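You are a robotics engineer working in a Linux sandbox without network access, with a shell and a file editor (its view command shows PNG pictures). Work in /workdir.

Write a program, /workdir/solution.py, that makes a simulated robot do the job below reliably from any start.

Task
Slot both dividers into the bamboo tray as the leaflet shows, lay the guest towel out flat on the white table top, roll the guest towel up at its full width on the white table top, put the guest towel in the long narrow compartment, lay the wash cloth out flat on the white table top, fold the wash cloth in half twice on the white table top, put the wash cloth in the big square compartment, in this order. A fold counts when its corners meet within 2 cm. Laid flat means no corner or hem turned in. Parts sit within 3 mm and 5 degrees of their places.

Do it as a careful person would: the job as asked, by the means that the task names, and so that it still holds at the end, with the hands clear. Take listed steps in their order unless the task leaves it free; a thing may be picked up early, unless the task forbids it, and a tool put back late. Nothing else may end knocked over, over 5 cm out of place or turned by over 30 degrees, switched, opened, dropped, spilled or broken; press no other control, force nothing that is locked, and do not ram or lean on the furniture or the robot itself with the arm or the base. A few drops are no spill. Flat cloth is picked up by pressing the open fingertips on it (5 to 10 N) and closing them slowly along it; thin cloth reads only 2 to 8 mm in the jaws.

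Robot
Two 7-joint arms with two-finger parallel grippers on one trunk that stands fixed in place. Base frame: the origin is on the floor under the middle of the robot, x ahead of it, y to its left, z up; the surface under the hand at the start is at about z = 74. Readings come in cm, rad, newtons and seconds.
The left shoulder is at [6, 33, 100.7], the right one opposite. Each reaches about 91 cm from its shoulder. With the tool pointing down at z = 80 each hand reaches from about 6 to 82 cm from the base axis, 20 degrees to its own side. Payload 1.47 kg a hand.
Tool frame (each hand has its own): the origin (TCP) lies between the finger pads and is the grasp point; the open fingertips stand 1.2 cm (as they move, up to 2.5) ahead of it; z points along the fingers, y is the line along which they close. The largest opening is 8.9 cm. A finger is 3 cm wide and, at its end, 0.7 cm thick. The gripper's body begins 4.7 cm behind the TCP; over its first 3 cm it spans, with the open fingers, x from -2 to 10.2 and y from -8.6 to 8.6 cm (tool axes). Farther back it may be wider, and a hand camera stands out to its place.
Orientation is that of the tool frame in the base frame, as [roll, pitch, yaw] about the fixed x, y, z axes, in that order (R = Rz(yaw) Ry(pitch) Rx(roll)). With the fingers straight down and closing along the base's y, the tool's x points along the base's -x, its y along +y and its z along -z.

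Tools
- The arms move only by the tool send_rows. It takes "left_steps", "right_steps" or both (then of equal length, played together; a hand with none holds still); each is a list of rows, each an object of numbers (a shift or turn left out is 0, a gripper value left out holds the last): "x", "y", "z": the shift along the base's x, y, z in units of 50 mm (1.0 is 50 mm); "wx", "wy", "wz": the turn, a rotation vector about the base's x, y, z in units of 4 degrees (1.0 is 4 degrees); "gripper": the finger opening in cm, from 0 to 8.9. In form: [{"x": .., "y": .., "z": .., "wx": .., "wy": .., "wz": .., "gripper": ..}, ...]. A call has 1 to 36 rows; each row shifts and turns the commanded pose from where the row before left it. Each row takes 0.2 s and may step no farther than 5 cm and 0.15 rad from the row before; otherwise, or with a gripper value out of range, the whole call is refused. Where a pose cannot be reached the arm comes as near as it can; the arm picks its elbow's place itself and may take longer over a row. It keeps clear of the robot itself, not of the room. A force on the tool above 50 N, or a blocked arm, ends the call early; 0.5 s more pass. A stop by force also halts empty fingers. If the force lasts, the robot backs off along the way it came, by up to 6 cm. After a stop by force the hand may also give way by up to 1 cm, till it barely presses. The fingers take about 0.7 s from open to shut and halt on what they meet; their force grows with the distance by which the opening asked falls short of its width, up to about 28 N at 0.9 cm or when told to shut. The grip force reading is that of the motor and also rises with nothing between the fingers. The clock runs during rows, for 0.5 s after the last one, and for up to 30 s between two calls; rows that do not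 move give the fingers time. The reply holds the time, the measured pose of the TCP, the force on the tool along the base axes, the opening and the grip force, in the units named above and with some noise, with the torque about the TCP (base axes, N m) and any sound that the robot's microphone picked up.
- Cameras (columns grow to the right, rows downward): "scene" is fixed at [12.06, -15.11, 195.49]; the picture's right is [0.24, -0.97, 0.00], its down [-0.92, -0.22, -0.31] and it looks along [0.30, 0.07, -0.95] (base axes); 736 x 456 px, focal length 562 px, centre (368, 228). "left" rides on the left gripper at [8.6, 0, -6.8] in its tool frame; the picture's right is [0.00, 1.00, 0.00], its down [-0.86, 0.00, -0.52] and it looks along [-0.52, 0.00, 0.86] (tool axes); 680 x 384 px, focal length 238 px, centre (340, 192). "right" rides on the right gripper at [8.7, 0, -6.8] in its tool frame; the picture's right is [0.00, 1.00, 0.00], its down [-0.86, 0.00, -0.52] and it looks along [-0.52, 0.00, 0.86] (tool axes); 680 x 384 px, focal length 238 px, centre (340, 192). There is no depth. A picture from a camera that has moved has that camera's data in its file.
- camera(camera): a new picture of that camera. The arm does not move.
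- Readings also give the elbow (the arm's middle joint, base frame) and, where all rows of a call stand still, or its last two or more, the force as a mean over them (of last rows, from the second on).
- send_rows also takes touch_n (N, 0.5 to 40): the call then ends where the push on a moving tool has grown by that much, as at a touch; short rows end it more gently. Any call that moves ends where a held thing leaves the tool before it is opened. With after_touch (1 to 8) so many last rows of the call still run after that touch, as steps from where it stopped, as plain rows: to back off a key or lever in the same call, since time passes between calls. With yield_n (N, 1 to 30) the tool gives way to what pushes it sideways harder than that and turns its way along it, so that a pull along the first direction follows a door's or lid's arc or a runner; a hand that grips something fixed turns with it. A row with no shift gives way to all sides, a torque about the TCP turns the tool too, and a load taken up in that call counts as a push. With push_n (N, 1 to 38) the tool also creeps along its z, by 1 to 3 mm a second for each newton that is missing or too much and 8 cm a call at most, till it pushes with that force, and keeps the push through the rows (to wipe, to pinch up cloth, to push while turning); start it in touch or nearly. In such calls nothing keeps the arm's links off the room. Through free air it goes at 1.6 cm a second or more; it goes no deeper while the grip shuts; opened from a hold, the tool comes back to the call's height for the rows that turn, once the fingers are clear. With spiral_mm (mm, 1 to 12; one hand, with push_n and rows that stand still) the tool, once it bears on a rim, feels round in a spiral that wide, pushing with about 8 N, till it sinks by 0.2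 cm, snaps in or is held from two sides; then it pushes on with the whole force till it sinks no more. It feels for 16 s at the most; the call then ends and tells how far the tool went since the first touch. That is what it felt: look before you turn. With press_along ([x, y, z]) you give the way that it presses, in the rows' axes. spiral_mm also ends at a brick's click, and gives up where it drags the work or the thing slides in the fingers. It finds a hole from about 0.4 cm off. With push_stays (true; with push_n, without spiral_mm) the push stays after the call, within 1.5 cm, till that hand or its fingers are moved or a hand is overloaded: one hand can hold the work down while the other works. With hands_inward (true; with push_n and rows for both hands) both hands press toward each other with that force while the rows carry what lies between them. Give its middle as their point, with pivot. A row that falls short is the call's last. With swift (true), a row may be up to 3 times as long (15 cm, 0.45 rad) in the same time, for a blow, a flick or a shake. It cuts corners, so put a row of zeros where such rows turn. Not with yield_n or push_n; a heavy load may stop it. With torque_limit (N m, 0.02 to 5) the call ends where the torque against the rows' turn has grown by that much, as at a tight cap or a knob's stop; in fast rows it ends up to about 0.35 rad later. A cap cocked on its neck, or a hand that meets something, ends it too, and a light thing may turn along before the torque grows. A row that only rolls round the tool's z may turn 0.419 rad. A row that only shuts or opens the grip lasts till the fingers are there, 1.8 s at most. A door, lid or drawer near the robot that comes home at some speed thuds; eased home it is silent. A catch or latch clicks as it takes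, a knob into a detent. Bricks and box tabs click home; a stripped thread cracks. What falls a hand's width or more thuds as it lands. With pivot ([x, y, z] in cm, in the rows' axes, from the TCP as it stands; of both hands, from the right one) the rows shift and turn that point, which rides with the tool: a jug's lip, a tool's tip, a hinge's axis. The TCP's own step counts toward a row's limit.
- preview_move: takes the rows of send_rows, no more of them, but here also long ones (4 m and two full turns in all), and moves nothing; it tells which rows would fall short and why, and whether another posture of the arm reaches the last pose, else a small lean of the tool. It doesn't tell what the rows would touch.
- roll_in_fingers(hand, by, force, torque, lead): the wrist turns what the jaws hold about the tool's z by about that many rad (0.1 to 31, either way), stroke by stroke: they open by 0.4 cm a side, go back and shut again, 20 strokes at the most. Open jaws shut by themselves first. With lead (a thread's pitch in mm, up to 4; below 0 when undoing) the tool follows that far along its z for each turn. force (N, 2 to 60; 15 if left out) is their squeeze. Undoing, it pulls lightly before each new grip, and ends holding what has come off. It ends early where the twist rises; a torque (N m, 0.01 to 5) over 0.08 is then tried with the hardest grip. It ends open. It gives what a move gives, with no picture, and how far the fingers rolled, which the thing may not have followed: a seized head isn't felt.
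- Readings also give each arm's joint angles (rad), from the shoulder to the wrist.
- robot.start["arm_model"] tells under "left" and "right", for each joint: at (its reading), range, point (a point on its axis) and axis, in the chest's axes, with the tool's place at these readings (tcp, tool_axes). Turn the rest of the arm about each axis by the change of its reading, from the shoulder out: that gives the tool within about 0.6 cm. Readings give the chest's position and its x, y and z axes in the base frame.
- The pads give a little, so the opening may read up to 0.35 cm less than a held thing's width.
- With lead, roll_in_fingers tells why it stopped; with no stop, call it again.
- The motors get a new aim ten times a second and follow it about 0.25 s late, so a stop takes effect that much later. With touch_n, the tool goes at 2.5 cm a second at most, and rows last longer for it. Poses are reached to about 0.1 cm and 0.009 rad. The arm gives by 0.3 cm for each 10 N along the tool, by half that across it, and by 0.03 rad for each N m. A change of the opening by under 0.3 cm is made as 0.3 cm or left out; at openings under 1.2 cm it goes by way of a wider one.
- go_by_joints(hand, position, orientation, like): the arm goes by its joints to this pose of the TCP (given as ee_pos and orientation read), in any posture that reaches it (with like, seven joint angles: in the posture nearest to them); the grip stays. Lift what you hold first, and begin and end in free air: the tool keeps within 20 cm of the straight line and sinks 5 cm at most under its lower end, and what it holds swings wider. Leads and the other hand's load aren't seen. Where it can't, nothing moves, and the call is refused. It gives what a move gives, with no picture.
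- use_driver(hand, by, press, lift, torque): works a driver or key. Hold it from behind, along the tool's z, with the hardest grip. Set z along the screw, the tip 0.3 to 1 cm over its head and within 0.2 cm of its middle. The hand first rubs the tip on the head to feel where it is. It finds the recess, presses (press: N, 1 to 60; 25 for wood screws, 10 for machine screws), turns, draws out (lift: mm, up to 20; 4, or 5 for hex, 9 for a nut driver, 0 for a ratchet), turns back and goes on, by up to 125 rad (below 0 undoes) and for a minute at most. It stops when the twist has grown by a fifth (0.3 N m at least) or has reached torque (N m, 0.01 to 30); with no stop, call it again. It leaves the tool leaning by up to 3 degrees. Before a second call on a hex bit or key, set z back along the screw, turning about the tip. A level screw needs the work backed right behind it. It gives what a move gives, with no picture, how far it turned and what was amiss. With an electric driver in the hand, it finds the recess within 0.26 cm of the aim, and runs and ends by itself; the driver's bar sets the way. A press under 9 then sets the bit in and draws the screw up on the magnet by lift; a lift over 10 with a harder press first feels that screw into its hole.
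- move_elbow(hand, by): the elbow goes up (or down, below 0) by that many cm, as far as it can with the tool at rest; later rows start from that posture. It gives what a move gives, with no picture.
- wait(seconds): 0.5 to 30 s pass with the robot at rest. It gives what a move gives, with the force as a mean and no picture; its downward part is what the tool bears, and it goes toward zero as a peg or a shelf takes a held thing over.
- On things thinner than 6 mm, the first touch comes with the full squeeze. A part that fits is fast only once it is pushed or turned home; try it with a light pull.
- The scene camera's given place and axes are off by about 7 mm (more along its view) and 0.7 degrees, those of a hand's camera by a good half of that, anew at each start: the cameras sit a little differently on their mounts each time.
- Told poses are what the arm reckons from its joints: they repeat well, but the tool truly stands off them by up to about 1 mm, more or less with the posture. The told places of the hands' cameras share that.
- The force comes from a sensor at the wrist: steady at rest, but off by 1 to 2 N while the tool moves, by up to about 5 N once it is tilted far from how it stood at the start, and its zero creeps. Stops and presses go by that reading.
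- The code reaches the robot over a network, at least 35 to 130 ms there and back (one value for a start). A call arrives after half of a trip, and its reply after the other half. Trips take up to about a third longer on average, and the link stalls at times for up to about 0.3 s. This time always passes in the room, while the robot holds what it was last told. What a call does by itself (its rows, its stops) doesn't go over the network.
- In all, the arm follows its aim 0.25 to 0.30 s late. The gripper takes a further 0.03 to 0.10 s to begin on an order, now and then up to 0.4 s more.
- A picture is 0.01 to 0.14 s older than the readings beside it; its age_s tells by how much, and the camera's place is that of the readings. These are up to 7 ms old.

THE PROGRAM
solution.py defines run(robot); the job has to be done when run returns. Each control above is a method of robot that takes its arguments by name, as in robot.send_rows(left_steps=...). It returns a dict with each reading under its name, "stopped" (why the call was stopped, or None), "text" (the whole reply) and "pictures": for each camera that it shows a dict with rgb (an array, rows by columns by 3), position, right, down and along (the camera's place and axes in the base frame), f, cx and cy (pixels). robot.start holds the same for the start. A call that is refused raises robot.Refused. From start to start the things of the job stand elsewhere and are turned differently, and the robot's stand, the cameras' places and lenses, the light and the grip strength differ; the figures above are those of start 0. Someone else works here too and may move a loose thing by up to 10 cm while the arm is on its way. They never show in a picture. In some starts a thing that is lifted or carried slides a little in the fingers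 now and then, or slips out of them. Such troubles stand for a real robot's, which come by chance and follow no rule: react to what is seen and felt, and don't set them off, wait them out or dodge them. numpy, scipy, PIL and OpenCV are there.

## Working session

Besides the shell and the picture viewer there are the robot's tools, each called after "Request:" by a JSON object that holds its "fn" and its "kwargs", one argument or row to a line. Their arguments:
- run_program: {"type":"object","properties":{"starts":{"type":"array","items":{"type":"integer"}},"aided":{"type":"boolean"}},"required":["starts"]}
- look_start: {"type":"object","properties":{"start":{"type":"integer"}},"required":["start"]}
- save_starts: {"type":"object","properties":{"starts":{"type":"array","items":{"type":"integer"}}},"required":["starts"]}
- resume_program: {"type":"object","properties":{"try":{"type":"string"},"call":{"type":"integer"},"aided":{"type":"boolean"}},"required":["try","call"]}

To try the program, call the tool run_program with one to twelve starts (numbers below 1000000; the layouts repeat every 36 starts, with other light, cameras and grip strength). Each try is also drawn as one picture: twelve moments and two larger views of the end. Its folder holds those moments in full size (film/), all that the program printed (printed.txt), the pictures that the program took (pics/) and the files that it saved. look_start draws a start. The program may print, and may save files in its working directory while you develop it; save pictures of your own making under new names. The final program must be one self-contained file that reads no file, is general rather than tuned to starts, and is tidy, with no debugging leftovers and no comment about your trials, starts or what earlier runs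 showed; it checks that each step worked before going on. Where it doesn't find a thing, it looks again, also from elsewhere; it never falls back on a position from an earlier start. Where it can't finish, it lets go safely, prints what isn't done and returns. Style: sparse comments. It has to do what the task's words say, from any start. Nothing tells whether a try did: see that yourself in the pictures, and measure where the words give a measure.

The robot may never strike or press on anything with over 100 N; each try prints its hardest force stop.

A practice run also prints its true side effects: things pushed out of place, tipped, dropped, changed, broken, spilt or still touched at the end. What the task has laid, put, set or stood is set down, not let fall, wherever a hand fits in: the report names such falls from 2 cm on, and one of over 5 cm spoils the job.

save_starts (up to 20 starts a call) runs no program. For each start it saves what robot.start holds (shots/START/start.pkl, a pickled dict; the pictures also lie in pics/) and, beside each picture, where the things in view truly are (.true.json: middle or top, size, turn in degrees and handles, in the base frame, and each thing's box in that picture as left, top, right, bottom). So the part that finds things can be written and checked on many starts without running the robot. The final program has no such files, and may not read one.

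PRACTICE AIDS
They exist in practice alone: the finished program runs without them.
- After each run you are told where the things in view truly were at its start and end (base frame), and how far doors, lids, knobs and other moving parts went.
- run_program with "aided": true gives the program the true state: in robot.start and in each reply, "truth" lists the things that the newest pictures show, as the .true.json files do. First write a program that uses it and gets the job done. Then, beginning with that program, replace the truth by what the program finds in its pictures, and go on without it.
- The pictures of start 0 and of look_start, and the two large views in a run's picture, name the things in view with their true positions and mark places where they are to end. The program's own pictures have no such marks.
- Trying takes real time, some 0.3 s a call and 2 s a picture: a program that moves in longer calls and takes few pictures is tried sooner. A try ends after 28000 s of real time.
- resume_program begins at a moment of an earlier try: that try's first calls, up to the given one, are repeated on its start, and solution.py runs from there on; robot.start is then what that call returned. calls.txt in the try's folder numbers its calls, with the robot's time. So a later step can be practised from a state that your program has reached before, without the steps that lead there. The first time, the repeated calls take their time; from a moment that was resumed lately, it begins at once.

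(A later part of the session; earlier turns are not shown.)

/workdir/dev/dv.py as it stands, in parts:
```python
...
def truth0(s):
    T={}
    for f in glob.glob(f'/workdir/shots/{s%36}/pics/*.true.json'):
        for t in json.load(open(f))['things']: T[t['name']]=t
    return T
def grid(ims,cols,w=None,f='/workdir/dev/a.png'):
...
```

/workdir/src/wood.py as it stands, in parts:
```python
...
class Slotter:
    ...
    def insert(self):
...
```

```bash
cd /workdir; cat src/wood.py; cat dev/drv_wood.py; cat dev/lg.sh dev/vs.py
```

```text
from bench import *

# ---------------------------------------------------------------- dividers

FLOOR = TABLE + WALL
RIM = TABLE + TRAY[2]
BITE = 2.3  # from the TCP to the middle of a divider held by its faces


def seat(tray, size):
    """Where a divider belongs. The short one's x points at the tray's wall."""
    if size is LONG:
        return Box.standing(size, tray.point(vec(CROSS[0], 0, 0)), tray.yaw + math.pi / 2, FLOOR)
    middle = (CROSS[0] + LONG[1] / 2 + TRAY[0] / 2 - WALL) / 2
    return Box.standing(size, tray.point(vec(middle, CROSS[1], 0)), tray.yaw, FLOOR)


def axes(x, z):
    return np.array([x, np.cross(z, x), z]).T


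def backed(P, by, grip=None):
    return moved(P, *(frame(P)[1][:, 2] * -by), grip=grip)


class Slotter:
    """Takes a divider with the right hand and slots it into the tray."""

    def __init__(self, bench, size, name):
        self.b, self.size, self.name = bench, size, name
        self.held = None  # the divider in the tool's frame
        self.pointing = None  # where its +x pointed when it was last held

    # -- finding and taking

    def allowed(self, xy):
        return (xy[..., 0] < self.b.near + 44) | (xy[..., 1] > self.b.left - 89)

    def only_mine(self, view):
        if self.size is SHORT:
            view.hide(seat(self.b.tray, LONG), 0.9)
        return view

    def locate(self):
        b = self.b
        for view in b.overviews("right"):
            if not b.track_tray(view):
                b.refind_tray()
            for middle, yaw in strips(self.only_mine(view), self.size[0], Grid((20, -90), (105, 45), 0.4), self.allowed):
                across = b.yaw("right", middle, yaw + math.pi / 2, math.pi)
                top = self.only_mine(b.look("right", eye_pose(at(middle - heading(across) * 3, 106), across + 0.15)))
                for middle, yaw in strips(top, self.size[0], Grid.around(middle, 26, 0.25), self.allowed)[:1]:
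                    side = b.look("right", eye_pose(at(middle - heading(across) * 14, 99), across, 0.45))
                    views = [top, self.only_mine(side)]
                    box = fit_divider(views, self.size, middle, yaw)
                    if box:
                        return right_way_long(box, views, self.pointing) if self.size is LONG else box
        raise Failed(f"the {self.name} was not found")

    def hand_pose(self, hand, p, R, grip):
        yaw, lean = split(R)
        return pose(p, self.b.yaw(hand, p, yaw), lean, grip)

    def grasp_pose(self, box):
        """Over the divider's middle, leaning only as far as the reach demands."""
        b = self.b
        goal = seat(b.tray, self.size)
        turns = [wrap(goal.yaw - box.yaw)] + [wrap(goal.yaw - box.yaw + math.pi)] * (self.size is SHORT)
        options = []
        for sign in (1, -1):
            yaw = b.yaw("right", box.p, angle(sign * box.R[:, 0]))
            for by in turns:
                end = b.yaw("right", goal.p, yaw + by)
                options.append((max(abs(yaw - b.bearing("right", box.p)), abs(end - b.bearing("right", goal.p))), sign))
        x, up = min(options)[1] * box.R[:, 0], box.R[:, 2] * np.sign(box.R[2, 2])
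        away = box.R[:, 1] * np.sign(box.R[:, 1] @ (box.p - b.arms["right"].shoulder))
        for lean in np.arange(0, 0.85, 0.02):
            z = away * math.sin(lean) - up * math.cos(lean)
            P = self.hand_pose("right", box.p + up - z * (BITE - 1), axes(x, z), 3.2 + 1.5 * lean)
            if b.slack("right", P) > 0.5:
                return P
        raise Failed(f"the {self.name} is out of reach")

    def shows(self, view, box, y, z):
        """The share of a line along the box that looks like a divider."""
        line = np.linspace(-1, 1, 40)[:, None] * vec(self.size[0] / 2 - 1.5, 0, 0) + vec(0, y, z)
        kinds = view.kinds(box.point(line))
        return (kinds == WALNUT).sum() / max((kinds != HIDDEN).sum(), 8)

    def pick_standing(self, box):
        b = self.b
        P = self.grasp_pose(box)
        view = self.only_mine(b.look("right", backed(P, 10, OPEN)))
        if max(self.shows(view, box, y, 2.4 * np.sign(box.R[2, 2])) for y in np.linspace(-0.8, 0.8, 9)) < 0.8:
            return False
        b.go({"right": backed(P, 5)})
        b.settle({"right": backed(P, 5)})
        if not b.move({"right": P}, 5, touch_n=5):
            b.send({"right": [{"gripper": g} for g in (2.0, 1.2, 0.0, 0.0)]})
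            if 0.2 < b.width("right") < 0.9:
                self.take_hold(box)
                P = b.pose("right")
                b.go({"right": backed(P, 3)}, 5)
                b.go({"right": b.within_reach("right", backed(P, 10), 0.3)}, 15)
                return True
        b.go({"right": [moved(b.pose("right"), grip=P[6]), backed(P, 10)]}, 10)
        return False

    def take_hold(self, box):
        """The jaws turn the divider into their own plane."""
        p, R = self.b.tool("right")
        sign = np.sign(box.R[:, 0] @ R[:, 0])
        self.held = Box(self.size, vec((box.p - p) @ R[:, 0], 0, BITE), np.diag([sign, -sign, -1]))

    def drag(self, box, by):
        """Slide a lying divider with a fingertip."""
        b = self.b
        away = unit((box.p - b.arms["right"].shoulder)[:2])
        for lean in np.arange(0, 0.9, 0.05):
            z = down(0, away * lean)[:, 2]
            P = pose(box.p + UP * 1.5 - z * tip_reach(0), b.bearing("right", box.p), away * lean, 0)
            if b.slack("right", P) > 1.5:
                break
        b.travel({"right": P}, 88)
        b.move({"right": moved(P, dz=-2)}, 3, touch_n=3)
        b.move({"right": moved(b.pose("right"), *by)}, 4, push_n=5)
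        b.go({"right": b.within_reach("right", moved(b.pose("right"), dz=8))})

    def gripping(self, hand, box, grip, opening):
        """The pose of a hand that has `grip`, its place and axes in the divider's frame."""
        return self.hand_pose(hand, box.point(grip[0]), box.R @ grip[1], opening)

    def pick_lying(self, box):
        """Take a fallen divider by its edges, and have it passed back by its faces."""
        b = self.b
        face = vec(0, np.sign(box.R[2, 1]), 0)
        edges = min(((face * (tip_reach(5) - 0.3), axes(vec(s, 0, 0), -face)) for s in (1, -1)),
                    key=lambda g: b.twist("right", self.gripping("right", box, g, 0)))
        P = self.gripping("right", box, edges, 6.6)
        if b.slack("right", P) < 1:
            self.drag(box, unit((b.arms["right"].shoulder - box.p)[:2]) * (3 - b.slack("right", P)))
            return False
        b.travel({"right": backed(P, 5)}, 90)
        b.settle({"right": backed(P, 5)})
        touched = b.move({"right": backed(P, -0.9)}, 3, touch_n=3)
        if (b.pose("right") - P)[2] > 0.3:
            b.go({"right": backed(P, 6)})
            aside = unit(box.R[:2, 2])
            inside = norm((box.p - b.tray.p)[:2]) < 17
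            self.drag(box, aside * 2.5 * np.sign(aside @ ((b.tray.p if inside else P[:3] * vec(0, 1, 1)) - box.p)[:2]))
            return False
        P = backed(b.pose("right"), 0.45 if touched else 0.7)
        b.go({"right": P}, 5)
        b.send({"right": [{"gripper": g} for g in (5.8, 5.2, 4.6, 3.5, 3.5)]})
        if abs(b.width("right") - self.size[2]) > 0.5:
            b.go({"right": [P, backed(P, 8)]}, 10)
            return False
        self.held = Box(self.size, -edges[0] @ edges[1], edges[1].T)
        b.go({"right": b.within_reach("right", moved(b.pose("right"), dz=12))}, 10)
        self.turn_up(face, edges)
        return True

    def turn_up(self, face, edges):
        b = self.b
        x = edges[1][:, 0]
        foot = (vec(0, 0, -BITE) - x * 7.5, axes(-x, UP))
        head = (vec(0, 0, BITE), axes(x, -UP))
        z, y = unit(vec(0, -1, -1)), unit(vec(0, -1, 1)) * face[1]
        first = Box(self.size, vec(48, 0, 92), axes(np.cross(y, z), z))
        second = Box(self.size, first.p, turn(vec(-math.pi / 4, 0, 0)) @ first.R)
        b.travel({"right": self.gripping("right", first, edges, 3.5),
                  "left": backed(self.gripping("left", first, foot, 3.5), 9)}, 94, 18)
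        for giver, taker, box, grip in (("right", "left", first, foot), ("left", "right", second, head)):
            if taker == "right":
                b.go({"left": self.gripping("left", box, foot, 0), "right": backed(self.gripping("right", box, head, 3.5), 9)}, 15)
            b.move({taker: self.gripping(taker, box, grip, 3.5)}, 6, touch_n=8)
            b.send({taker: [{"gripper": g} for g in (2.0, 1.2, 0.0, 0.0)]})
            self.check_hold(taker)
            P = moved(b.pose(giver), grip=b.width(giver) + 2.5)
            b.go({giver: [P, P, P, backed(P, 9)]}, 12)
        self.held = Box(self.size, -head[0] @ head[1], head[1].T)
        P = b.pose("right")
        b.go({"left": b.rest_pose("left"), "right": pose(moved(P, dy=-12)[:3], P[3], grip=0)}, 18)

    # -- carrying and slotting

    def in_hand(self):
        p, R = self.b.tool("right")
        return Box(self.size, p + R @ self.held.p, R @ self.held.R)

    def hand_for(self, box):
        R = box.R @ self.held.R.T
        return self.hand_pose("right", box.p - R @ self.held.p, R, 0)

    def over_seat(self, height):
        P = self.hand_for(seat(self.b.tray, self.size))
        return moved(P, dz=height - P[2])

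    def carry(self):
        b = self.b
        if self.size is SHORT:
            twists = []
            for self.held in (self.held.reversed(), self.held):
                twists.append((b.twist("right", self.over_seat(90)), self.held))
            self.held = min(twists, key=lambda t: t[0])[1]
        here = b.pose("right")
        clear = pose(vec(min(here[0], b.near + 22), here[1], 89), here[3], grip=0)
        b.go({"right": [clear, self.over_seat(89)]}, 18)

    def check_hold(self, hand="right"):
        if self.b.width(hand) < 0.2:
            raise Slipped(self.name)

    def aim(self):
        """See where the tray is now and how the divider sits in the jaws."""
        b = self.b
        for _ in range(3):
            view = b.look("right", self.over_seat(91), 88)
            self.check_hold()
            if b.track_tray(view):
                box = fit(self.in_hand(), [view], (WALNUT,), vec(0, 0.2, 0, 0, 0, 0.01), (12, 6, 3, 2))[0]
                p, R = b.tool("right")
                self.held = Box(self.size, (box.p - p) @ R, R.T @ box.R)
                return
            b.refind_tray()
        raise Failed("the tray was lost from sight")

    def square_up(self):
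        """Press the divider's lower edge on the tray's rim: that levels it and tells how deep it is held."""
        b = self.b
        goal = seat(b.tray, self.size)
        x, y, _ = TRAY / 2 - WALL / 2
        walls = [vec(-x, 0, 0), vec(x, 0, 0)] if self.size is LONG else [vec(5.9, y, 0), vec(5.9, -y, 0)]
        poses = [self.hand_for(Box.standing(self.size, b.tray.point(w), goal.yaw, RIM)) for w in walls]
        P = max(poses, key=lambda Q: min(b.slack("right", Q), 4))
        b.go({"right": [moved(P, dz=6), moved(P, dz=3.5)]}, 18)
        b.settle({"right": moved(P, dz=3.5)})
        if b.move({"right": moved(P, dz=-1.2)}, 1.8, touch_n=11):
            self.held.p[2] += b.pose("right")[2] - P[2]
        b.go({"right": moved(b.pose("right"), dz=4.5)}, 12)

    def slot(self, inset):
        """Dip one end into its slot, feel it up to the slot's back, level the divider and push it home."""
        b = self.b
        goal = seat(b.tray, self.size)
        end = -1 if self.size is SHORT else np.sign(self.held.R[0, 0])
        top, dip = (FLOOR + LONG[2] if self.size is SHORT else RIM), 0.9
        corner = vec(end * self.size[0] / 2, 0, -self.size[2] / 2)

        def stage(z, tilt):
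            R = goal.R @ turn(vec(0, end * tilt, 0))
            spot = at(goal.point(corner - vec(end * inset, 0, 0)), z)
            return self.hand_for(Box(self.size, spot - R @ corner, R))

        b.go({"right": [moved(stage(top + 1, 0.055), dz=2.5), stage(top + 1, 0.055)]}, 15)
        b.settle({"right": stage(top + 1, 0.055)})
        torque = b.feel("right")[1]

        def caught():
            return abs((b.feel("right")[1] - torque) @ goal.R[:, 1]) > 0.22

        if b.move({"right": stage(top - dip, 0.055)}, 2, touch_n=4) or caught():
            return False
        force = b.force("right")
        while inset > -1.5:
            inset -= 0.1
            b.move({"right": stage(top - dip, 0.055)}, 2)
            if (force - b.force("right")) @ goal.R[:, 0] * end > 0.8:
                self.held.p += self.held.R[:, 0] * end * (inset + 0.05)
                inset = 0.07
                break
        if b.move({"right": [stage(top - dip, 0.055), stage(RIM - dip, 0)]}, 1.5, touch_n=4) or caught():
            return False
        b.move({"right": stage(FLOOR - 1, 0)}, 3, touch_n=12)
        return b.pose("right")[2] < stage(FLOOR, 0)[2] + 1.2

    def insert(self):
        b = self.b
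        for inset in (0.4, 0.7, 0.25, 1.2, 0.5, 1.8):
            self.aim()
            self.square_up()
            done = self.slot(inset)
            self.check_hold()
            P = b.pose("right")
            if done:
                b.go({"right": [moved(P, grip=1.5), moved(P, grip=3), moved(P, grip=3), moved(P, dz=6, grip=3)]}, 12)
                return
            b.go({"right": moved(P, dz=6)}, 6)
        raise Failed(f"the {self.name} does not go into its slots")

    def seated(self):
        """Press on its top to feel that it is right down, and look."""
        b = self.b
        goal = seat(b.tray, self.size)
        P = pose(at(goal.p, FLOOR + self.size[2] + tip_reach(0)), b.pose("right")[3], grip=0)
        b.go({"right": [moved(P, dz=4), moved(P, dz=4), moved(P, dz=1.5)]}, 10)
        b.move({"right": moved(P, dz=-1)}, 2, touch_n=12)
        if abs(b.pose("right")[2] - P[2]) > 0.35:
            return False
        across = b.yaw("right", goal.p, goal.yaw + math.pi / 2, math.pi)
        view = b.look("right", eye_pose(at(goal.p[:2] - heading(across) * 12, 106), across, 0.2))
        if not b.track_tray(view):
            b.refind_tray()
            return self.seated()
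        goal = seat(b.tray, self.size)
        return max(self.shows(view, goal, 0, z) for z in (1.9, 2.2, 2.5)) > 0.8 and self.shows(view, goal, 0, 4.2) < 0.2

    def run(self):
        b = self.b
        for _ in range(8):
            try:
                box = self.locate()
                if self.pick_standing(box) if abs(box.R[2, 2]) > 0.6 else self.pick_lying(box):
                    self.carry()
                    self.insert()
                    if self.seated():
                        return
            except Slipped:
                self.pointing = self.in_hand().R[:, 0]
                b.go({h: b.within_reach(h, backed(b.pose(h), 6, 6)) for h in HANDS})
                b.rest("left")
        raise Failed(f"the {self.name} is not in its slots")
import sys; sys.path[:0]=['/workdir/dev']
from hooks import *
from wood import *
import wood,bench
def tr(n):
    t=truth().get(n); return (t['centre'],t['yaw'],t['tilt']) if t else None
def inhand(s,*a):
    b=s.in_hand(); return f"held {s.held.p} w {s.b.width('right')} est {fmt(b)} true {tr(s.name)}"
for n in ('locate',): trace(Slotter,n,lambda s:tr(s.name))
trace(Slotter,'take_hold',inhand); trace(Slotter,'aim',inhand); trace(Slotter,'square_up',lambda s:s.held.p); trace(Slotter,'slot',lambda s,i:i); trace(Slotter,'seated',lambda s:(tr(s.name),fmt(seat(s.b.tray,s.size))))
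for n in ('pick_lying','turn_up','drag'): trace(Slotter,n,lambda s,*a:(tr(s.name),s.b.width('right')))
trace(Bench,'unwind',lambda b,h,P:np.round(b.now[h+'_joint angles'],1))
import os
START=int(os.getcwd().split('start')[-1]); _c=Slotter.carry; done=[]
def carry(s):
    k=(START//36)%4
    if k and not done and (s.size is LONG)==(k<3):
        done.append(1); b=s.b; P=b.pose('right'); Q=s.over_seat(89)
        t=(0,.55,1,.8)[k]; b.go({'right':[pose(vec(min(P[0],b.near+22),P[1],89),P[3],grip=0),pose(vec(min(P[0],b.near+22),P[1],89)*(1-t)+t*Q[:3],P[3]*(1-t)+t*Q[3],(.1,.1),0)]}); b.send({'right':[{'gripper':3.}]*3}); raise Slipped('test')
    _c(s)
Slotter.carry=carry
_m=Rig.move
def mv(self,p,speed=22,**o):
    r=_m(self,p,speed,**o)
    if 0: log('step',self.pose('right')[:3],self.force('right'))
    return r
Rig.move=mv
trace(Bench,'calibrate',lambda b:(fmt(b.tray),tr('bamboo tray')))
def run(robot):
    b=Bench(robot)
    try:
        b.survey()
        for size,name in ((LONG,'long divider'),(SHORT,'short divider')): Slotter(b,size,name).run()
        print('OK')
    except Failed as e: print('FAILED',e); log('FAILED',e)
#!/bin/bash
# lg.sh RUN pattern starts...
r=$1; p=$2; shift; shift
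for s in "$@"; do echo "== $s"; egrep "$p" /workdir/runs/${r}_start$s/log.txt | sed 's/  */ /g; s/stopped in row//; s/the force on the tool changed by as much as was asked; the commanded pose now [a-z]*/TOUCH/; s/the commanded pose is now the measured one//; s/array//g; s/\[ /[/g; s/ \]/]/g; s/ -> None//' | cut -c1-${W:-200}; done
import sys,glob; sys.path.insert(0,'/workdir/dev')
from dv import *
# vs.py cols width pattern...
fs=[f for p in sys.argv[3:] for f in sorted(glob.glob('/workdir/runs/'+p))]
ims=[]
for f in fs:
    im=np.array(Image.open(f).convert('RGB')); cv2.putText(im,f.split('start')[-1].split('/')[0],(3,im.shape[0]-5),0,.7,(255,0,255),2); ims.append(im)
grid(ims,int(sys.argv[1]),int(sys.argv[2])); print(len(ims))
```

```bash
cd /workdir; cat dev/dv.py; echo ------; cat runs/019_start0/solution.py; echo -----; cat runs/020_start0/solution.py; echo ----; cat runs/031_start0/solution.py; nproc; free -g
```

```text
import sys; sys.path.insert(0,'/workdir/src')
from core import *
import pickle, time
from PIL import Image
np.set_printoptions(precision=2,suppress=True,linewidth=160)
def truth(rig):
    return {t['name']:t for t in rig.now.get('truth',[])}
def ortho(pic,x0,x1,y0,y1,z=74.2,s=10):
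    xs=x1-(np.arange(int((x1-x0)*s))+.5)/s; ys=y1-(np.arange(int((y1-y0)*s))+.5)/s
    P=np.stack([*np.meshgrid(xs,ys,indexing='ij'),np.full((len(xs),len(ys)),z)],-1)
    uv=project(pic,P).astype(np.float32)
    return cv2.remap(pic['rgb'],uv[...,0],uv[...,1],cv2.INTER_CUBIC)
_n=[0]
def snap(rig,cam,tag='',names=('guest towel','wash cloth'),quiet=False):
    pic=rig.picture(cam); T=truth(rig)
    _n[0]+=1
    im=pic['rgb'].copy()
    for n in names:
        if n in T:
            for i,c in enumerate(T[n]['own_corners']):
                u=project(pic,vec(*c)); 
                if np.abs(u).max()<3000: cv2.circle(im,tuple(int(v) for v in u),2,(255,0,0),-1); cv2.putText(im,str(i),(int(u[0])+3,int(u[1])),0,.4,(255,0,0),1)
    cv2.putText(im,f'{_n[0]} {tag}',(5,20),0,.7,(0,0,255),2)
    Image.fromarray(im).save(f's{_n[0]:02d}.png')
    pickle.dump(dict(pic=pic,now={k:v for k,v in rig.now.items() if k!='pictures'},tag=tag,cam=cam),open(f's{_n[0]:02d}.pkl','wb'))
    if not quiet and names[0] in T: print(_n[0],tag,{k:v for k,v in T[names[0]].items() if k not in('name','corners')})
    return pic
def st(rig,h,tag=''):
    print(tag,h,rig.pose(h),'w',rig.width(h),'F',rig.force(h),'t',rig.now['t'],(rig.now['stopped'] or '')[:45])
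def pinch(rig,h,xy,yaw,w=4.0,lean=(0,0),push=7,z0=81):
    P=pose(at(xy,z0),yaw,lean,w)
    rig.move({h:[moved(P,dz=6),P]}); 
    rig.move({h:moved(P,dz=-10)},touch_n=4); st(rig,h,'touch')
    rig.send({h:[dict(gripper=float(g)) for g in [w,w,*np.linspace(w,0,8),0,0]]},push_n=push); st(rig,h,'shut')
def corners(rig,n='guest towel'):
    return np.array(truth(rig)[n]['own_corners'])
def sides(c): return np.round([norm(c[i]-c[(i+1)%4]) for i in range(4)],1)

_Rig=Rig
class Rig(_Rig):
    def __init__(self,robot):
        if 'arm_model' not in robot.start or 'left_ee_pos' not in robot.start:
            s=robot.wait(seconds=0.5); s['arm_model']=pickle.load(open('/workdir/shots/0/start.pkl','rb'))['arm_model']
            robot.start=s
        super().__init__(robot)
        for h in HANDS:
            if self.now[h+'_grasp_force']>8: self.grip[h]=0.0
def pin(rig,spec,w=6.0,push=7,z0=80,hi=8,n=6):
    # spec: hand -> (xy,yaw,lean)
    P={h:pose(at(s[0],z0),s[1],s[2],w) for h,s in spec.items()}
    rig.move({h:[moved(p,dz=hi),p] for h,p in P.items()})
    for h,p in P.items():
        rig.move({h:moved(p,dz=76.0-z0)},touch_n=3)
    rig.send({h:[dict(gripper=float(g)) for g in [w,*np.linspace(w,0,n),0]] for h in P},push_n=push)
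    for h in P: st(rig,h,'shut')
def cyaw(rig,h,xy,d,away=None):
    b=rig.bearing(h,xy); ys=[b+wrap(angle(d)+s*math.pi/2-b) for s in (1,-1)]
    if away is not None: return min(ys,key=lambda y:heading(y)@unit(away-xy)+(abs(y-b)>2.6)*9)
    return min(ys,key=lambda y:abs(y-b))
def both(rig): return rig.pose('left'),rig.pose('right')
def pairpose(mid,a,half,z,ya,yb,lean=(0,0),g=0):
    n=heading(a)
    return pose(at(mid+half*n,z),ya,lean,g),pose(at(mid-half*n,z),yb,lean,g)
def carry(rig,mid,a,half,z,ya,yb,lean=(0,0),speed=18,n=6,z1=None):
    L,R=both(rig); m0=(L[:2]+R[:2])/2; a0=angle(L[:2]-R[:2]); h0=norm(L[:2]-R[:2])/2
    ls,rs=[],[]
    for t in np.linspace(0,1,n+1)[1:]:
        l,r=pairpose(m0+(mid-m0)*t,a0+wrap(a-a0)*t,h0+(half-h0)*t,L[2]+(z-L[2])*min(1,t*1.5),L[3]+(ya-L[3])*t,R[3]+(yb-R[3])*t)
        l[4:6]=L[4:6]+(vec(*lean)-L[4:6])*t; r[4:6]=R[4:6]+(vec(*lean)-R[4:6])*t
        ls.append(l); rs.append(r)
    rig.move({'left':ls,'right':rs},speed=speed)
def stretch(rig,upto=52):
    L,R=both(rig); n=unit(L[:3]-R[:3]); d=(upto-norm(L[:3]-R[:3]))/2
    rig.move({'left':moved(L,*(n*d)),'right':moved(R,*(-n*d))},speed=5,touch_n=3)
    L,R=both(rig); print('stretch',norm(L[:3]-R[:3]),rig.force('left'),rig.force('right'),rig.width('left'),rig.width('right'),rig.now['t'])
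    return norm(L[:3]-R[:3])
def release(rig,w=5,up=8):
    L,R=both(rig)
    rig.move({h:[moved(P,grip=w/2),moved(P,grip=w),moved(P,grip=w),moved(P,dz=up,grip=w)] for h,P in zip(HANDS,(L,R))})
_send=_Rig.send
def _s(self,rows,**o):
    r=_send(self,rows,**o)
    if r and not ('touch_n' in o and 'as much as was asked' in r): print('STOP',self.now['t'],r[:230])
    return r
Rig.send=_s
D=math.radians
def two(rig,pts,ys=(30,14),speed=10,**o):
    # pts: (tip x, tip z, lean deg (fingers toward +x), grip); the point is the fingertip centre
    out={h:[] for h in HANDS}
    for x,z,l,g in pts:
        ext=tipext(g)
        for h,y,yaw in zip(HANDS,ys,(90,-90)):
            out[h].append(pose((x-ext*math.sin(D(l)),y,z+ext*math.cos(D(l))),D(yaw),(D(l),0),g))
    return rig.move(out,speed=speed,**o)
def tipext(g): return float(np.interp(g,[0,2,3,4.5,6,7.5,8.9],[2.5,2.52,2.48,2.35,2.1,1.72,1.2]))
def side(rig,x,tag='',back=True):
    L=rig.pose('left')
    rig.move({'left':[moved(L,dz=5,grip=8.9),pose((x,47,86),D(90),(0,-.3))]})
    pic=snap(rig,'left',tag)
    im=np.array(Image.open(f's{_n[0]:02d}.png'))[::-1,::-1][134:384,140:540].copy(); cv2.putText(im,f'{_n[0]} {tag}',(5,20),0,.6,(0,0,255),2); Image.fromarray(im).save(f's{_n[0]:02d}.png')
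    if back: rig.move({'left':[moved(L,dz=5)]})
def prof(rig,tag='',cam='left',yend=35.3,xr=(29,59),quiet=False):
    # rectified view on the vertical plane through the roll's end
    pic=rig.picture(cam); _n[0]+=1; s=24
    xs=xr[0]+(np.arange(int((xr[1]-xr[0])*s))+.5)/s; zs=82-(np.arange(9*s)+.5)/s
    X,Z=np.meshgrid(xs,zs); uv=project(pic,np.stack([X,np.full_like(X,yend),Z],-1)).astype(np.float32)
    im=cv2.remap(pic['rgb'],uv[...,0],uv[...,1],cv2.INTER_CUBIC)
    im=(255*(im/255.)**0.75).astype(np.uint8)
    for x in range(int(xr[0])+1,int(xr[1])):
        u=int((x-xr[0])*s); cv2.line(im,(u,9*s-(12 if x%5==0 else 5)),(u,9*s),(255,0,0),1)
        if x%5==0: cv2.putText(im,str(x),(u+2,9*s-4),0,.45,(255,0,0),1)
    cv2.putText(im,f'{_n[0]} {tag}',(5,20),0,.6,(0,0,255),2); Image.fromarray(im).save(f's{_n[0]:02d}.png')
    pickle.dump(dict(pic=pic,now={k:v for k,v in rig.now.items() if k!='pictures'},tag=tag,cam=cam),open(f's{_n[0]:02d}.pkl','wb'))
    t=truth(rig).get('guest towel')
    if t and not quiet: print(_n[0],tag,t['top_z'],[(c[0],c[2]) for c in t['own_corners']],{k:v for k,v in t.items() if k not in('name','corners','centre','top_z','own_corners')},rig.width('left'))
def side(rig,x,tag='',**k):
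    L=rig.pose('left')
    rig.move({'left':[moved(L,dz=3,grip=8.9),pose((x,38,84),D(90),(0,-.45)),pose((x,39,80.5),D(90),(0,-.45))]},speed=24)
    prof(rig,tag,**k)
    rig.move({'left':[pose((x,38,84),D(90),(0,-.45)),moved(L,dz=3)]},speed=24)
def palm(rig,pts,ys=(29.5,14.5),g=4,speed=6,lean=0,**o):
    out={h:[pose((x-tip_reach(g)*math.sin(D(lean)),y,z+tip_reach(g)*math.cos(D(lean))+1.5*abs(math.sin(D(lean)))),0,(D(lean),0),g) for x,z in pts] for h,y in zip(HANDS,ys)}
    return rig.move(out,speed=speed,**o)
def green(rgb):
    f=cv2.GaussianBlur(rgb,(0,0),1).astype(float)+4
    return (np.log(f[...,1]/f[...,0])>0.06)
def side(rig,x,tag='',yend=35.3,**k):
    L=rig.pose('left')
    rig.move({'left':[moved(L,dz=3),pose((x,40,85),D(90),(0,-.3)),pose((x,40,80.5),D(90),(0,-.45))]},speed=24)
    pic=rig.picture('left') if 0 else None
    prof(rig,tag,yend=yend,xr=(round(x)-12,round(x)+12),**k)
    pic=rig.now['pictures']['left']; m=green(pic['rgb'])
    xs=np.arange(x-10,x+10,.05); nose=x+10
    for z in (74.5,74.9,75.3,75.7):
        uv=project(pic,np.stack([xs,0*xs+yend-.7,0*xs+z],-1)).round().astype(int)
        ok=(uv[:,0]>=0)&(uv[:,0]<680)&(uv[:,1]>=0)&(uv[:,1]<384); g=np.zeros(len(xs),bool); g[ok]=m[uv[ok,1],uv[ok,0]]
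        if g.any(): nose=min(nose,xs[g.argmax()])
    rig.move({'left':[pose((x,40,85),D(90),(0,-.3)),moved(L,dz=3)]},speed=24)
    return nose
def jaw(xr,zr,l,g,real=None):
    # from the rear finger's inner tip edge to the middle between the tips
    w=g if real is None else real
    return (xr+w/2*math.cos(D(l)),zr+w/2*math.sin(D(l)),l,g)
import json,glob,os
def load(f):
    j=json.load(open(f[:-4]+'.json')); p={k:(np.array(v) if isinstance(v,list) else v) for k,v in j.items()}
    p['rgb']=np.array(Image.open(f).convert('RGB')); p['file']=f; return p
def pics(run,cam='*'):
    return [load(f) for f in sorted(glob.glob(f'/workdir/runs/{run}/pics/*_{cam}.png'))]
def truth0(s):
    T={}
    for f in glob.glob(f'/workdir/shots/{s%36}/pics/*.true.json'):
        for t in json.load(open(f))['things']: T[t['name']]=t
    return T
def grid(ims,cols,w=None,f='/workdir/dev/a.png'):
    w=w or max(i.shape[1] for i in ims)
    ims=[cv2.resize(i,(w,int(i.shape[0]*w/i.shape[1])),interpolation=cv2.INTER_AREA if w<i.shape[1] else cv2.INTER_CUBIC) for i in ims]
    h=max(i.shape[0] for i in ims); out=[]
    for i in ims:
        o=np.zeros((h,w,3),np.uint8); o[:i.shape[0]]=i if i.ndim==3 else i[...,None]; out.append(o)
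    while len(out)%cols: out.append(np.zeros((h,w,3),np.uint8))
    Image.fromarray(np.vstack([np.hstack(out[i:i+cols]) for i in range(0,len(out),cols)])).save(f)
------
import sys; sys.path.insert(0,'/workdir/dev')
from dv import *
def flip(rig,xn,b,h,l0=25,g=4.0,back=5,extra=1.0):
    zr=74.1+.7*math.sin(D(l0)); gs=0.4*(h/0.75)
    two(rig,[jaw(xn-1.5,80,l0,g),jaw(xn-1,zr,l0,g),jaw(xn-.1,zr,l0,g)],speed=15)
    pts=[]
    for gg in np.linspace(g,0,9)[1:]:
        w=max(gg,gs); pts.append(jaw(xn-.1+(g-w)*.3,max(zr,74.1+gs*.8-w*math.sin(D(l0))),l0,gg,w))
    two(rig,pts+[pts[-1]]*2,speed=15); prof(rig,'grip',xr=(28,52))
    r=b-1.6+extra; px=xn+b-back
    two(rig,[(xn+1-back*.3,74.6+r*.7,10,0),(px,74.8+r,-15,0),(px+r*.7,75+r*.7,-35,0),(px+r+.5,75.3+gs*.4,-42,0)],speed=8); prof(rig,'over',xr=(28,52))
    x,z=px+r+.5,75.4+gs*.4
    two(rig,[(x,z,-42,gs+.6),(x,z,-42,gs+.6),(x+2.2,z+.6,-42,gs+.6)],speed=6); prof(rig,'out',xr=(28,52))
    two(rig,[(x+3.5,z+2,-25,gs+.6),(x+3,82,0,3)],speed=12)
def run(robot):
    rig=Rig(robot); t0=time.time()
    x=36.25
    flip(rig,x,6,1.5,back=6.5)
    x=side(rig,40,'flip'); print(x)
    flip(rig,x,6.5,2.2,g=4.5,back=6.5,extra=.5)
    x=side(rig,40,'flip'); print(x)
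    print(time.time()-t0)
-----
import sys; sys.path.insert(0,'/workdir/dev')
from dv import *
def flip(rig,xn,b,h,l0=25,g=4.0,back=5,extra=1.0):
    zr=74.1+.7*math.sin(D(l0)); gs=0.4*(h/0.75)
    two(rig,[jaw(xn-1.5,80,l0,g),jaw(xn-1,zr,l0,g),jaw(xn-.1,zr,l0,g)],speed=15)
    pts=[]
    for gg in np.linspace(g,0,9)[1:]:
        w=max(gg,gs); pts.append(jaw(xn-.1+(g-w)*.3,max(zr,74.1+gs*.8-w*math.sin(D(l0))),l0,gg,w))
    two(rig,pts+[pts[-1]]*2,speed=15); prof(rig,'grip',xr=(28,52))
    r=b-1.6+extra; px=xn+b-back
    two(rig,[(xn+1-back*.3,74.6+r*.7,10,0),(px,74.8+r,-15,0),(px+r*.7,75+r*.7,-35,0),(px+r+.5,75.3+gs*.4,-42,0)],speed=8); prof(rig,'over',xr=(28,52))
    x,z=px+r+.5,75.4+gs*.4
    two(rig,[(x,z,-42,gs+.6),(x,z,-42,gs+.6),(x+2.2,z+.6,-42,gs+.6)],speed=6)
    two(rig,[(x+3.5,z+2,-25,gs+.6),(x+3,82,0,3)],speed=12)
def run(robot):
    rig=Rig(robot); t0=time.time()
    x=38.45
    for b,h,g in ((6,2.9,5),(6.5,3.3,5.5),(7,3.6,6)):
        flip(rig,x,b,h,g=g,back=b+(x-35),extra=.3)
        x=side(rig,39,'flip'); print(x)
    rig.move({'left':pose((42,24,100),0,(.54,0)),'right':pose((40,-15,100),0)})
    snap(rig,'left')
    print(time.time()-t0)
----
import sys; sys.path.insert(0,'/workdir/dev')
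from dv import *
def run(robot):
    rig=Rig(robot); t0=time.time()
    rig.picture('left'); c=corners(rig); print(c)
    xl,xr=60.6,59.7; nose=38.45
    pin(rig,{'left':((xl-1.0,30),D(90),(0,0)),'right':((xr-1.0,14),D(-90),(0,0))},w=4,push=6,hi=3)
    f=44.3
    two(rig,[(f+12,77.5,0,0),(f+9,82.5,0,0),(f+4,85.5,5,0),(f-1.5,85,15,0)],speed=10); prof(rig,'up',xr=(30,54))
    two(rig,[(f-5.5,82,28,0),(f-7.7,78.7,35,0),(f-7.7,76.3,35,0)],speed=8); prof(rig,'over',xr=(30,54))
    two(rig,[(f-7.7,76.3,35,1.8),(f-7.7,76.3,35,1.8),(f-10,78,35,1.8),(f-11,82,10,3)],speed=6)
    x=side(rig,40,'done'); print(x)
    rig.move({'left':pose((46,24,100),0,(.54,0)),'right':pose((40,-15,100),0)})
    snap(rig,'left')
2
               total        used        free      shared  buff/cache   available
Mem:               3           0           3           0           0           3
Swap:              0           0           0
```

```bash
cd /workdir; python3 dev/vs.py 3 500 '017_start0/s0*.png' '019_start0/s0*.png' '020_start0/s0*.png'; cat runs/017_start0/solution.py; ls runs/020_start0; cat runs/020_start0/printed.txt | cut -c1-250
```

```text
22
import sys; sys.path.insert(0,'/workdir/dev')
from dv import *
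def run(robot):
    rig=Rig(robot); t0=time.time()
    rig.grip={'left':0,'right':0}
    two(rig,[(41,75.9,-40,1.5),(41,75.9,-40,1.5),(43.5,76.5,-20,1.5),(44,82,0,2)])
    palm(rig,[(38,82)],speed=20)
    x=side(rig,38,'fold'); print(x)
    for h in (75.3,75.6,75.9,76.2):
        palm(rig,[(x-1.5,80),(x-1.5,h-.3)],speed=15)
        palm(rig,[(x+.5,h),(x+6,h+.2),(x+6.5,80)])
        x=side(rig,x+4,'rub'); print(x)
    print(time.time()-t0)
calls.txt
film
film.png
pics
printed.txt
s01.pkl
s01.png
s02.pkl
s02.png
s03.pkl
s03.png
s04.pkl
s04.png
s05.pkl
s05.png
s06.pkl
s06.png
s07.pkl
s07.png
s08.pkl
s08.png
s09.pkl
s09.png
s10.pkl
s10.png
solution.py
1 grip 77.6 [(59.1, 74.7), (60.4, 74.8), (42.6, 75.5), (41.9, 75.3)] {'lies_open': 0.56} 0.96
2 over 77.8 [(50.6, 74.7), (52.0, 74.8), (37.6, 75.4), (38.6, 75.5)] {'lies_open': 0.42} 0.8
STOP 215.0 right hand out of reach, approached as far as the arm can
3 flip 77.6 [(50.5, 74.7), (52.3, 74.8), (38.3, 75.3), (38.9, 75.5)] {'lies_open': 0.41} 8.88
36.55000000000011
4 grip 78.3 [(50.1, 74.7), (52.4, 74.8), (37.4, 76.1), (38.3, 76.6)] {'lies_open': 0.4} 1.48
5 over 78.6 [(43.8, 74.6), (46.0, 74.8), (41.4, 77.2), (42.1, 76.4)] {'lies_open': 0.25} 1.4
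STOP 233.2 right hand out of reach, approached as far as the arm can
6 flip 77.7 [(46.9, 74.5), (49.6, 74.9), (42.3, 75.1), (41.3, 75.9)] {'lies_open': 0.31} 8.88
37.250000000000114
7 grip 78.5 [(46.5, 74.5), (49.6, 74.8), (42.2, 75.0), (40.8, 75.5)] {'lies_open': 0.29} 0.64
8 over 78.5 [(37.6, 74.4), (41.4, 74.2), (38.9, 77.0), (40.1, 75.9)] {'lies_open': 0.2} 0.52
STOP 250.6 right hand out of reach, approached as far as the arm can
9 flip 78.5 [(36.9, 74.3), (41.3, 74.3), (38.1, 77.4), (40.5, 75.4)] {'lies_open': 0.27} 8.88
36.60000000000011
10  {'centre': [39.8, 20.7, 75.9], 'top_z': 78.5, 'own_corners': [[36.9, 5.3, 74.3], [41.3, 32.5, 74.3], [38.1, 35.6, 77.4], [40.5, 8.2, 75.4]], 'lies_open': 0.27}
140.28237915039062
```

View /workdir/dev/a.png

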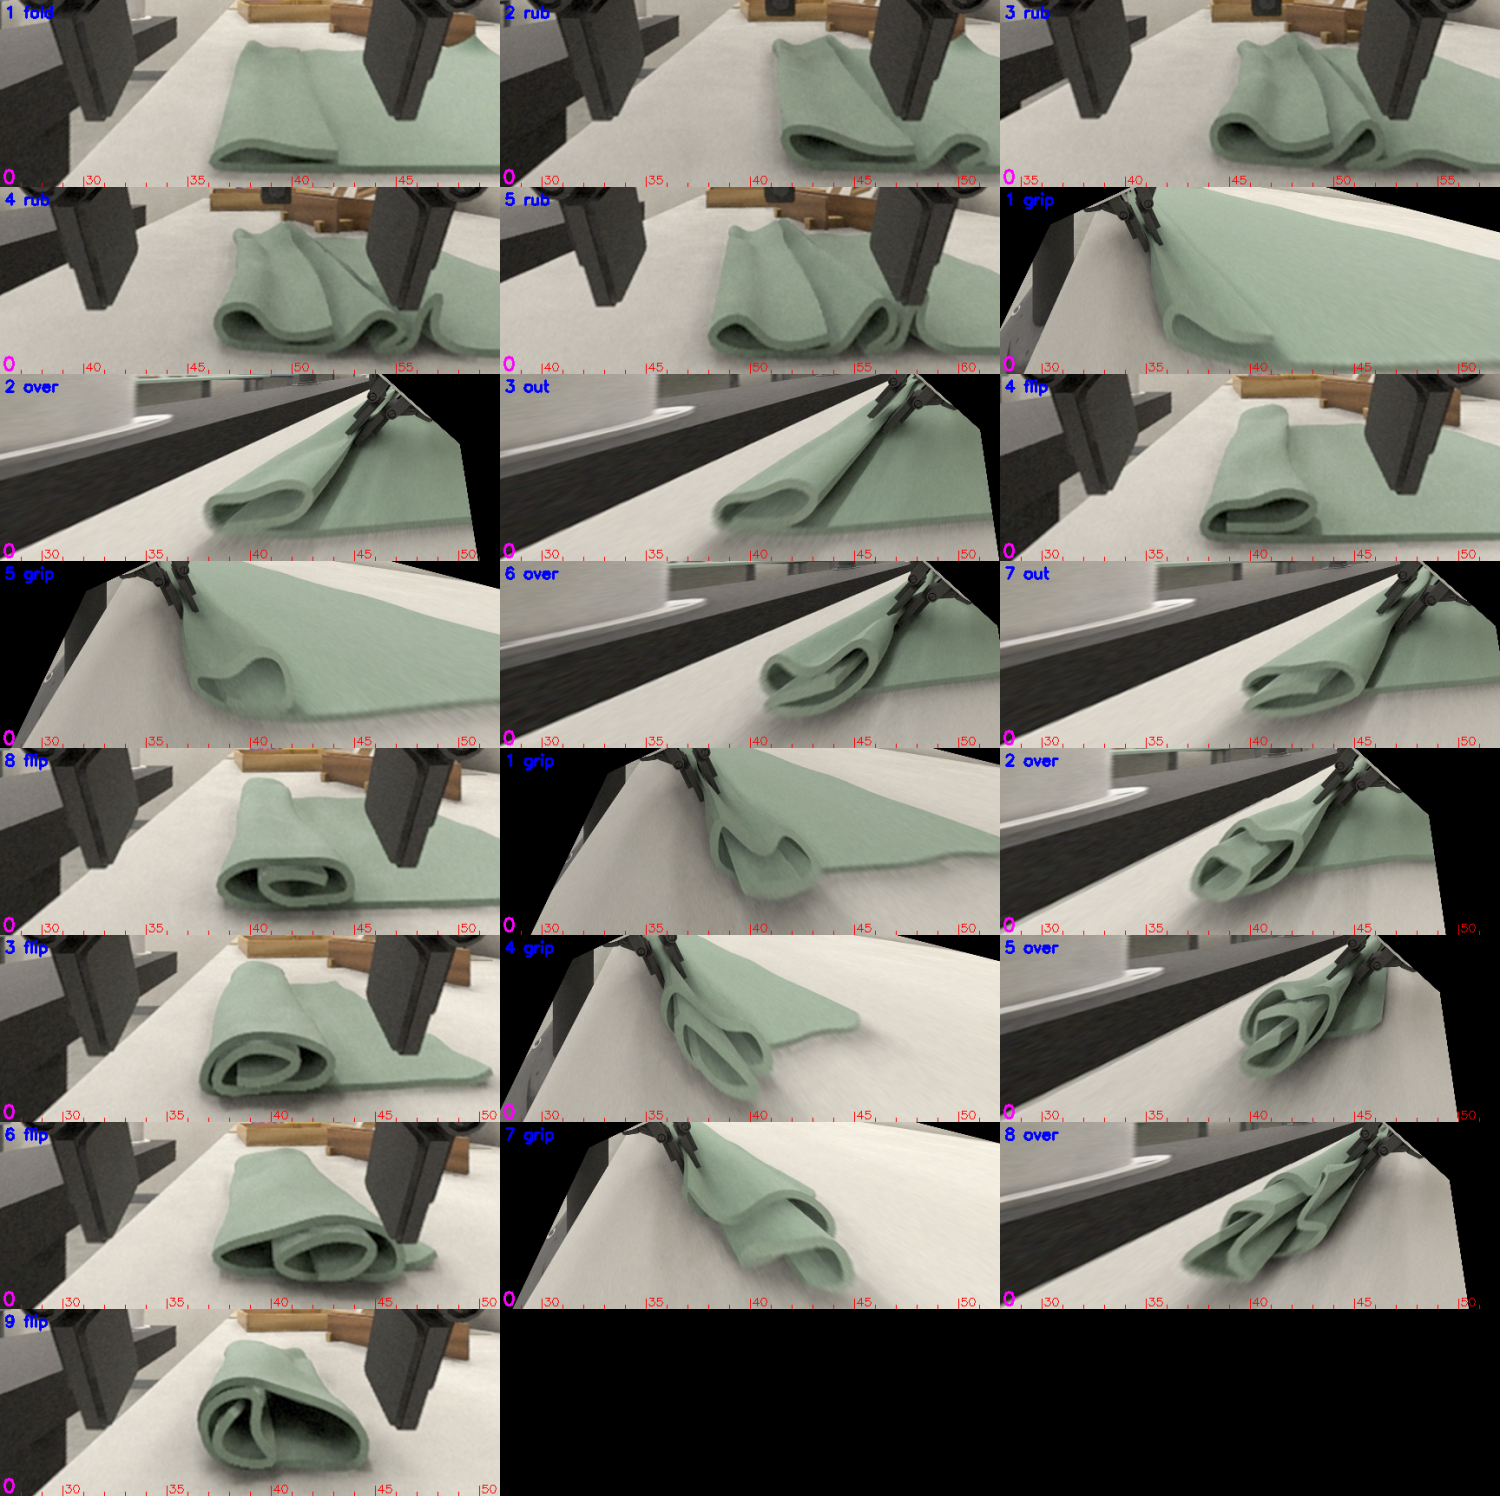

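```bash
cd /workdir; cat > /tmp/t.py <<'E'
import sys; sys.path.insert(0,'/workdir/dev')
from dv import *
T=truth0(0)
for k,v in T.items(): print(k,{a:b for a,b in v.items() if a not in('name','box','corners')})
for s in range(36):
    T=truth0(s); t=T['white table top']['top']; near=t[0]-34; left=t[1]+69
    r=[v for k,v in T.items() if 'rack' in k or 'stand' in k]
    f=lambda n:(np.array(T[n]['centre'][:2])).round().astype(int) if n in T else None
    print(s,f'near {near:.0f} left {left:.0f}','towel',f('guest towel'),T['guest towel'].get('lies_open'),'wash',f('wash cloth'),T.get('wash cloth',{}).get('lies_open'),'rack',np.array(r[0]['centre'][:2]).round().astype(int) if r else None,r and round(r[0]['yaw']),'tray',f('bamboo tray'),round(T['bamboo tray']['yaw']))
E
python3 /tmp/t.py; python3 - <<'E'
import sys; sys.path.insert(0,'/workdir/dev')
from dv import *
grid([np.array(Image.open(f'/workdir/shots/{s}/pics/000_scene.png').convert('RGB')) for s in (1,4,9,13,17,22)],3,560)
E
```

```text
bamboo tray {'centre': [51.0, -46.8, 76.2], 'size': [30.8, 34.2, 4.5], 'yaw': 173.0, 'tilt': 0, 'foot_top_z': [74.0, 78.5]}
long divider {'centre': [62.0, -7.1, 76.9], 'size': [32.8, 1.4, 5.0], 'yaw': -108.0, 'tilt': 0, 'foot_top_z': [74.4, 79.4]}
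short divider {'centre': [57.7, -5.6, 76.9], 'size': [19.3, 0.6, 5.0], 'yaw': -108.0, 'tilt': 0, 'foot_top_z': [74.4, 79.4]}
guest towel {'centre': [42.9, 31.3, 76.1], 'top_z': 79.8, 'own_corners': [[31.7, 27.8, 74.5], [45.3, 20.8, 76.9], [54.7, 21.0, 74.8], [34.2, 34.5, 78.6]], 'lies_open': 0.29}
white table top {'top': [64.0, -5.0, 74.0], 'size': [138.0, 68.0], 'yaw': -90.0}
long narrow compartment {'top': [61.0, -47.9, 74.6], 'size': [9.5, 33.0], 'yaw': 173.0}
wash cloth {'centre': [69.7, 21.9, 76.0], 'top_z': 79.4, 'own_corners': [[74.3, 9.0, 74.3], [72.3, 23.0, 74.3], [72.8, 32.5, 74.3], [59.4, 19.0, 74.8]], 'lies_open': 0.32}
big square compartment {'top': [46.8, -39.7, 74.6], 'size': [19.5, 20.0], 'yaw': 173.0}
divider rack {'centre': [59.8, -7.1, 74.9], 'size': [15.1, 8.0, 1.8], 'yaw': -108.0, 'tilt': 0, 'foot_top_z': [74.0, 75.8]}
leaflet {'centre': [84.8, -44.9, 87.3], 'size': [42.0, 19.3, 26.5], 'yaw': -91.0, 'tilt': 0, 'foot_top_z': [74.0, 100.5]}
0 near 30 left 64 towel [43 31] 0.29 wash [70 22] 0.32 rack [60 -7] -108 tray [ 51 -47] 173
1 near 40 left 54 towel [52 17] 0.28 wash [85 15] 0.33 rack [ 70 -11] -68 tray [ 58 -49] -2
2 near 30 left 54 towel [41 18] 0.28 wash [74 17] 0.34 rack [ 58 -15] -101 tray [ 52 -59] -5
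3 near 35 left 64 towel [47 30] 0.28 wash [80 25] 0.34 rack [76 -8] -72 tray [ 53 -47] 176
4 near 35 left 54 towel [49 22] 0.28 wash [76 11] 0.32 rack [ 65 -12] -80 tray [ 55 -59] -75
5 near 25 left 59 towel [37 28] 0.29 wash [65 16] 0.33 rack [59 -9] -98 tray [ 44 -43] 87
6 near 35 left 59 towel [48 26] 0.29 wash [76 24] 0.29 rack [ 68 -11] -68 tray [ 54 -48] -177
7 near 35 left 54 towel [48 20] 0.27 wash [75 13] 0.31 rack None [] tray [ 54 -57] 7
8 near 30 left 64 towel [43 34] 0.29 wash [71 24] 0.33 rack [57 -4] -115 tray [ 48 -43] 4
9 near 40 left 59 towel [51 26] 0.28 wash [79 20] 0.28 rack [ 72 -20] -103 tray [ 59 -56] -92
10 near 30 left 64 towel [43 34] 0.28 wash [72 21] 0.29 rack [ 65 -13] -85 tray [ 54 -50] -93
11 near 40 left 64 towel [52 28] 0.28 wash [83 23] 0.3 rack [ 68 -12] -79 tray [ 61 -52] 94
12 near 30 left 64 towel [44 33] 0.28 wash [72 25] 0.3 rack [ 60 -11] -74 tray [ 50 -47] 5
13 near 25 left 54 towel [37 25] 0.29 wash [65 17] 0.33 rack [ 53 -19] -93 tray [ 45 -60] 160
14 near 25 left 59 towel [37 26] 0.29 wash [69 22] 0.31 rack [ 65 -13] -91 tray [ 46 -47] -172
15 near 30 left 74 towel [42 46] 0.29 wash [74 37] 0.32 rack [73 -1] -80 tray [ 50 -35] -9
16 near 25 left 54 towel [38 23] 0.29 wash [69 13] 0.34 rack [ 52 -17] -101 tray [ 42 -54] 0
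17 near 25 left 69 towel [37 35] 0.29 wash [64 31] 0.29 rack [60 -4] -76 tray [ 46 -38] -6
18 near 40 left 64 towel [52 32] 0.29 wash [83 24] 0.33 rack [ 71 -10] -76 tray [ 61 -45] -6
19 near 25 left 54 towel [36 21] 0.29 wash [65 13] 0.3 rack None [] tray [ 46 -53] -4
20 near 25 left 59 towel [38 25] 0.29 wash [66 25] 0.33 rack [58 -9] -100 tray [ 46 -47] -90
21 near 25 left 59 towel [38 22] 0.27 wash [66 18] 0.29 rack [57 -9] -108 tray [ 47 -48] 91
22 near 30 left 54 towel [43 24] 0.28 wash [72 16] 0.32 rack [ 64 -20] -112 tray [ 51 -51] 3
23 near 30 left 69 towel [46 36] 0.29 wash [72 27] 0.33 rack [59 -5] -77 tray [ 53 -50] -82
24 near 25 left 64 towel [38 31] 0.28 wash [63 29] 0.33 rack [64 -7] -80 tray [ 46 -50] -103
25 near 30 left 59 towel [43 27] 0.29 wash [72 19] 0.29 rack [ 64 -16] -67 tray [ 52 -50] 7
26 near 35 left 69 towel [48 35] 0.28 wash [75 29] 0.3 rack [70 -1] -114 tray [ 59 -42] -6
27 near 30 left 64 towel [42 36] 0.29 wash [74 25] 0.33 rack [66 -5] -93 tray [ 51 -39] -87
28 near 35 left 49 towel [47 16] 0.28 wash [76 14] 0.33 rack None [] tray [ 59 -64] -89
29 near 35 left 54 towel [47 20] 0.28 wash [75 20] 0.32 rack [ 63 -16] -72 tray [ 53 -55] -10
30 near 30 left 64 towel [43 33] 0.28 wash [75 27] 0.32 rack [59 -1] -73 tray [ 49 -39] -3
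31 near 35 left 59 towel [47 23] 0.27 wash [72 22] 0.31 rack [ 69 -14] -75 tray [ 58 -51] 0
32 near 30 left 64 towel [41 36] 0.27 wash [70 28] 0.34 rack [66 -7] -82 tray [ 52 -43] -173
33 near 25 left 64 towel [37 34] 0.29 wash [64 20] 0.32 rack [ 65 -12] -90 tray [ 43 -20] -177
34 near 30 left 59 towel [42 21] 0.29 wash [71 17] 0.3 rack [ 72 -13] -67 tray [ 51 -55] -178
35 near 30 left 64 towel [41 36] 0.29 wash [70 28] 0.33 rack [59 -5] -81 tray [ 52 -43] -4
```

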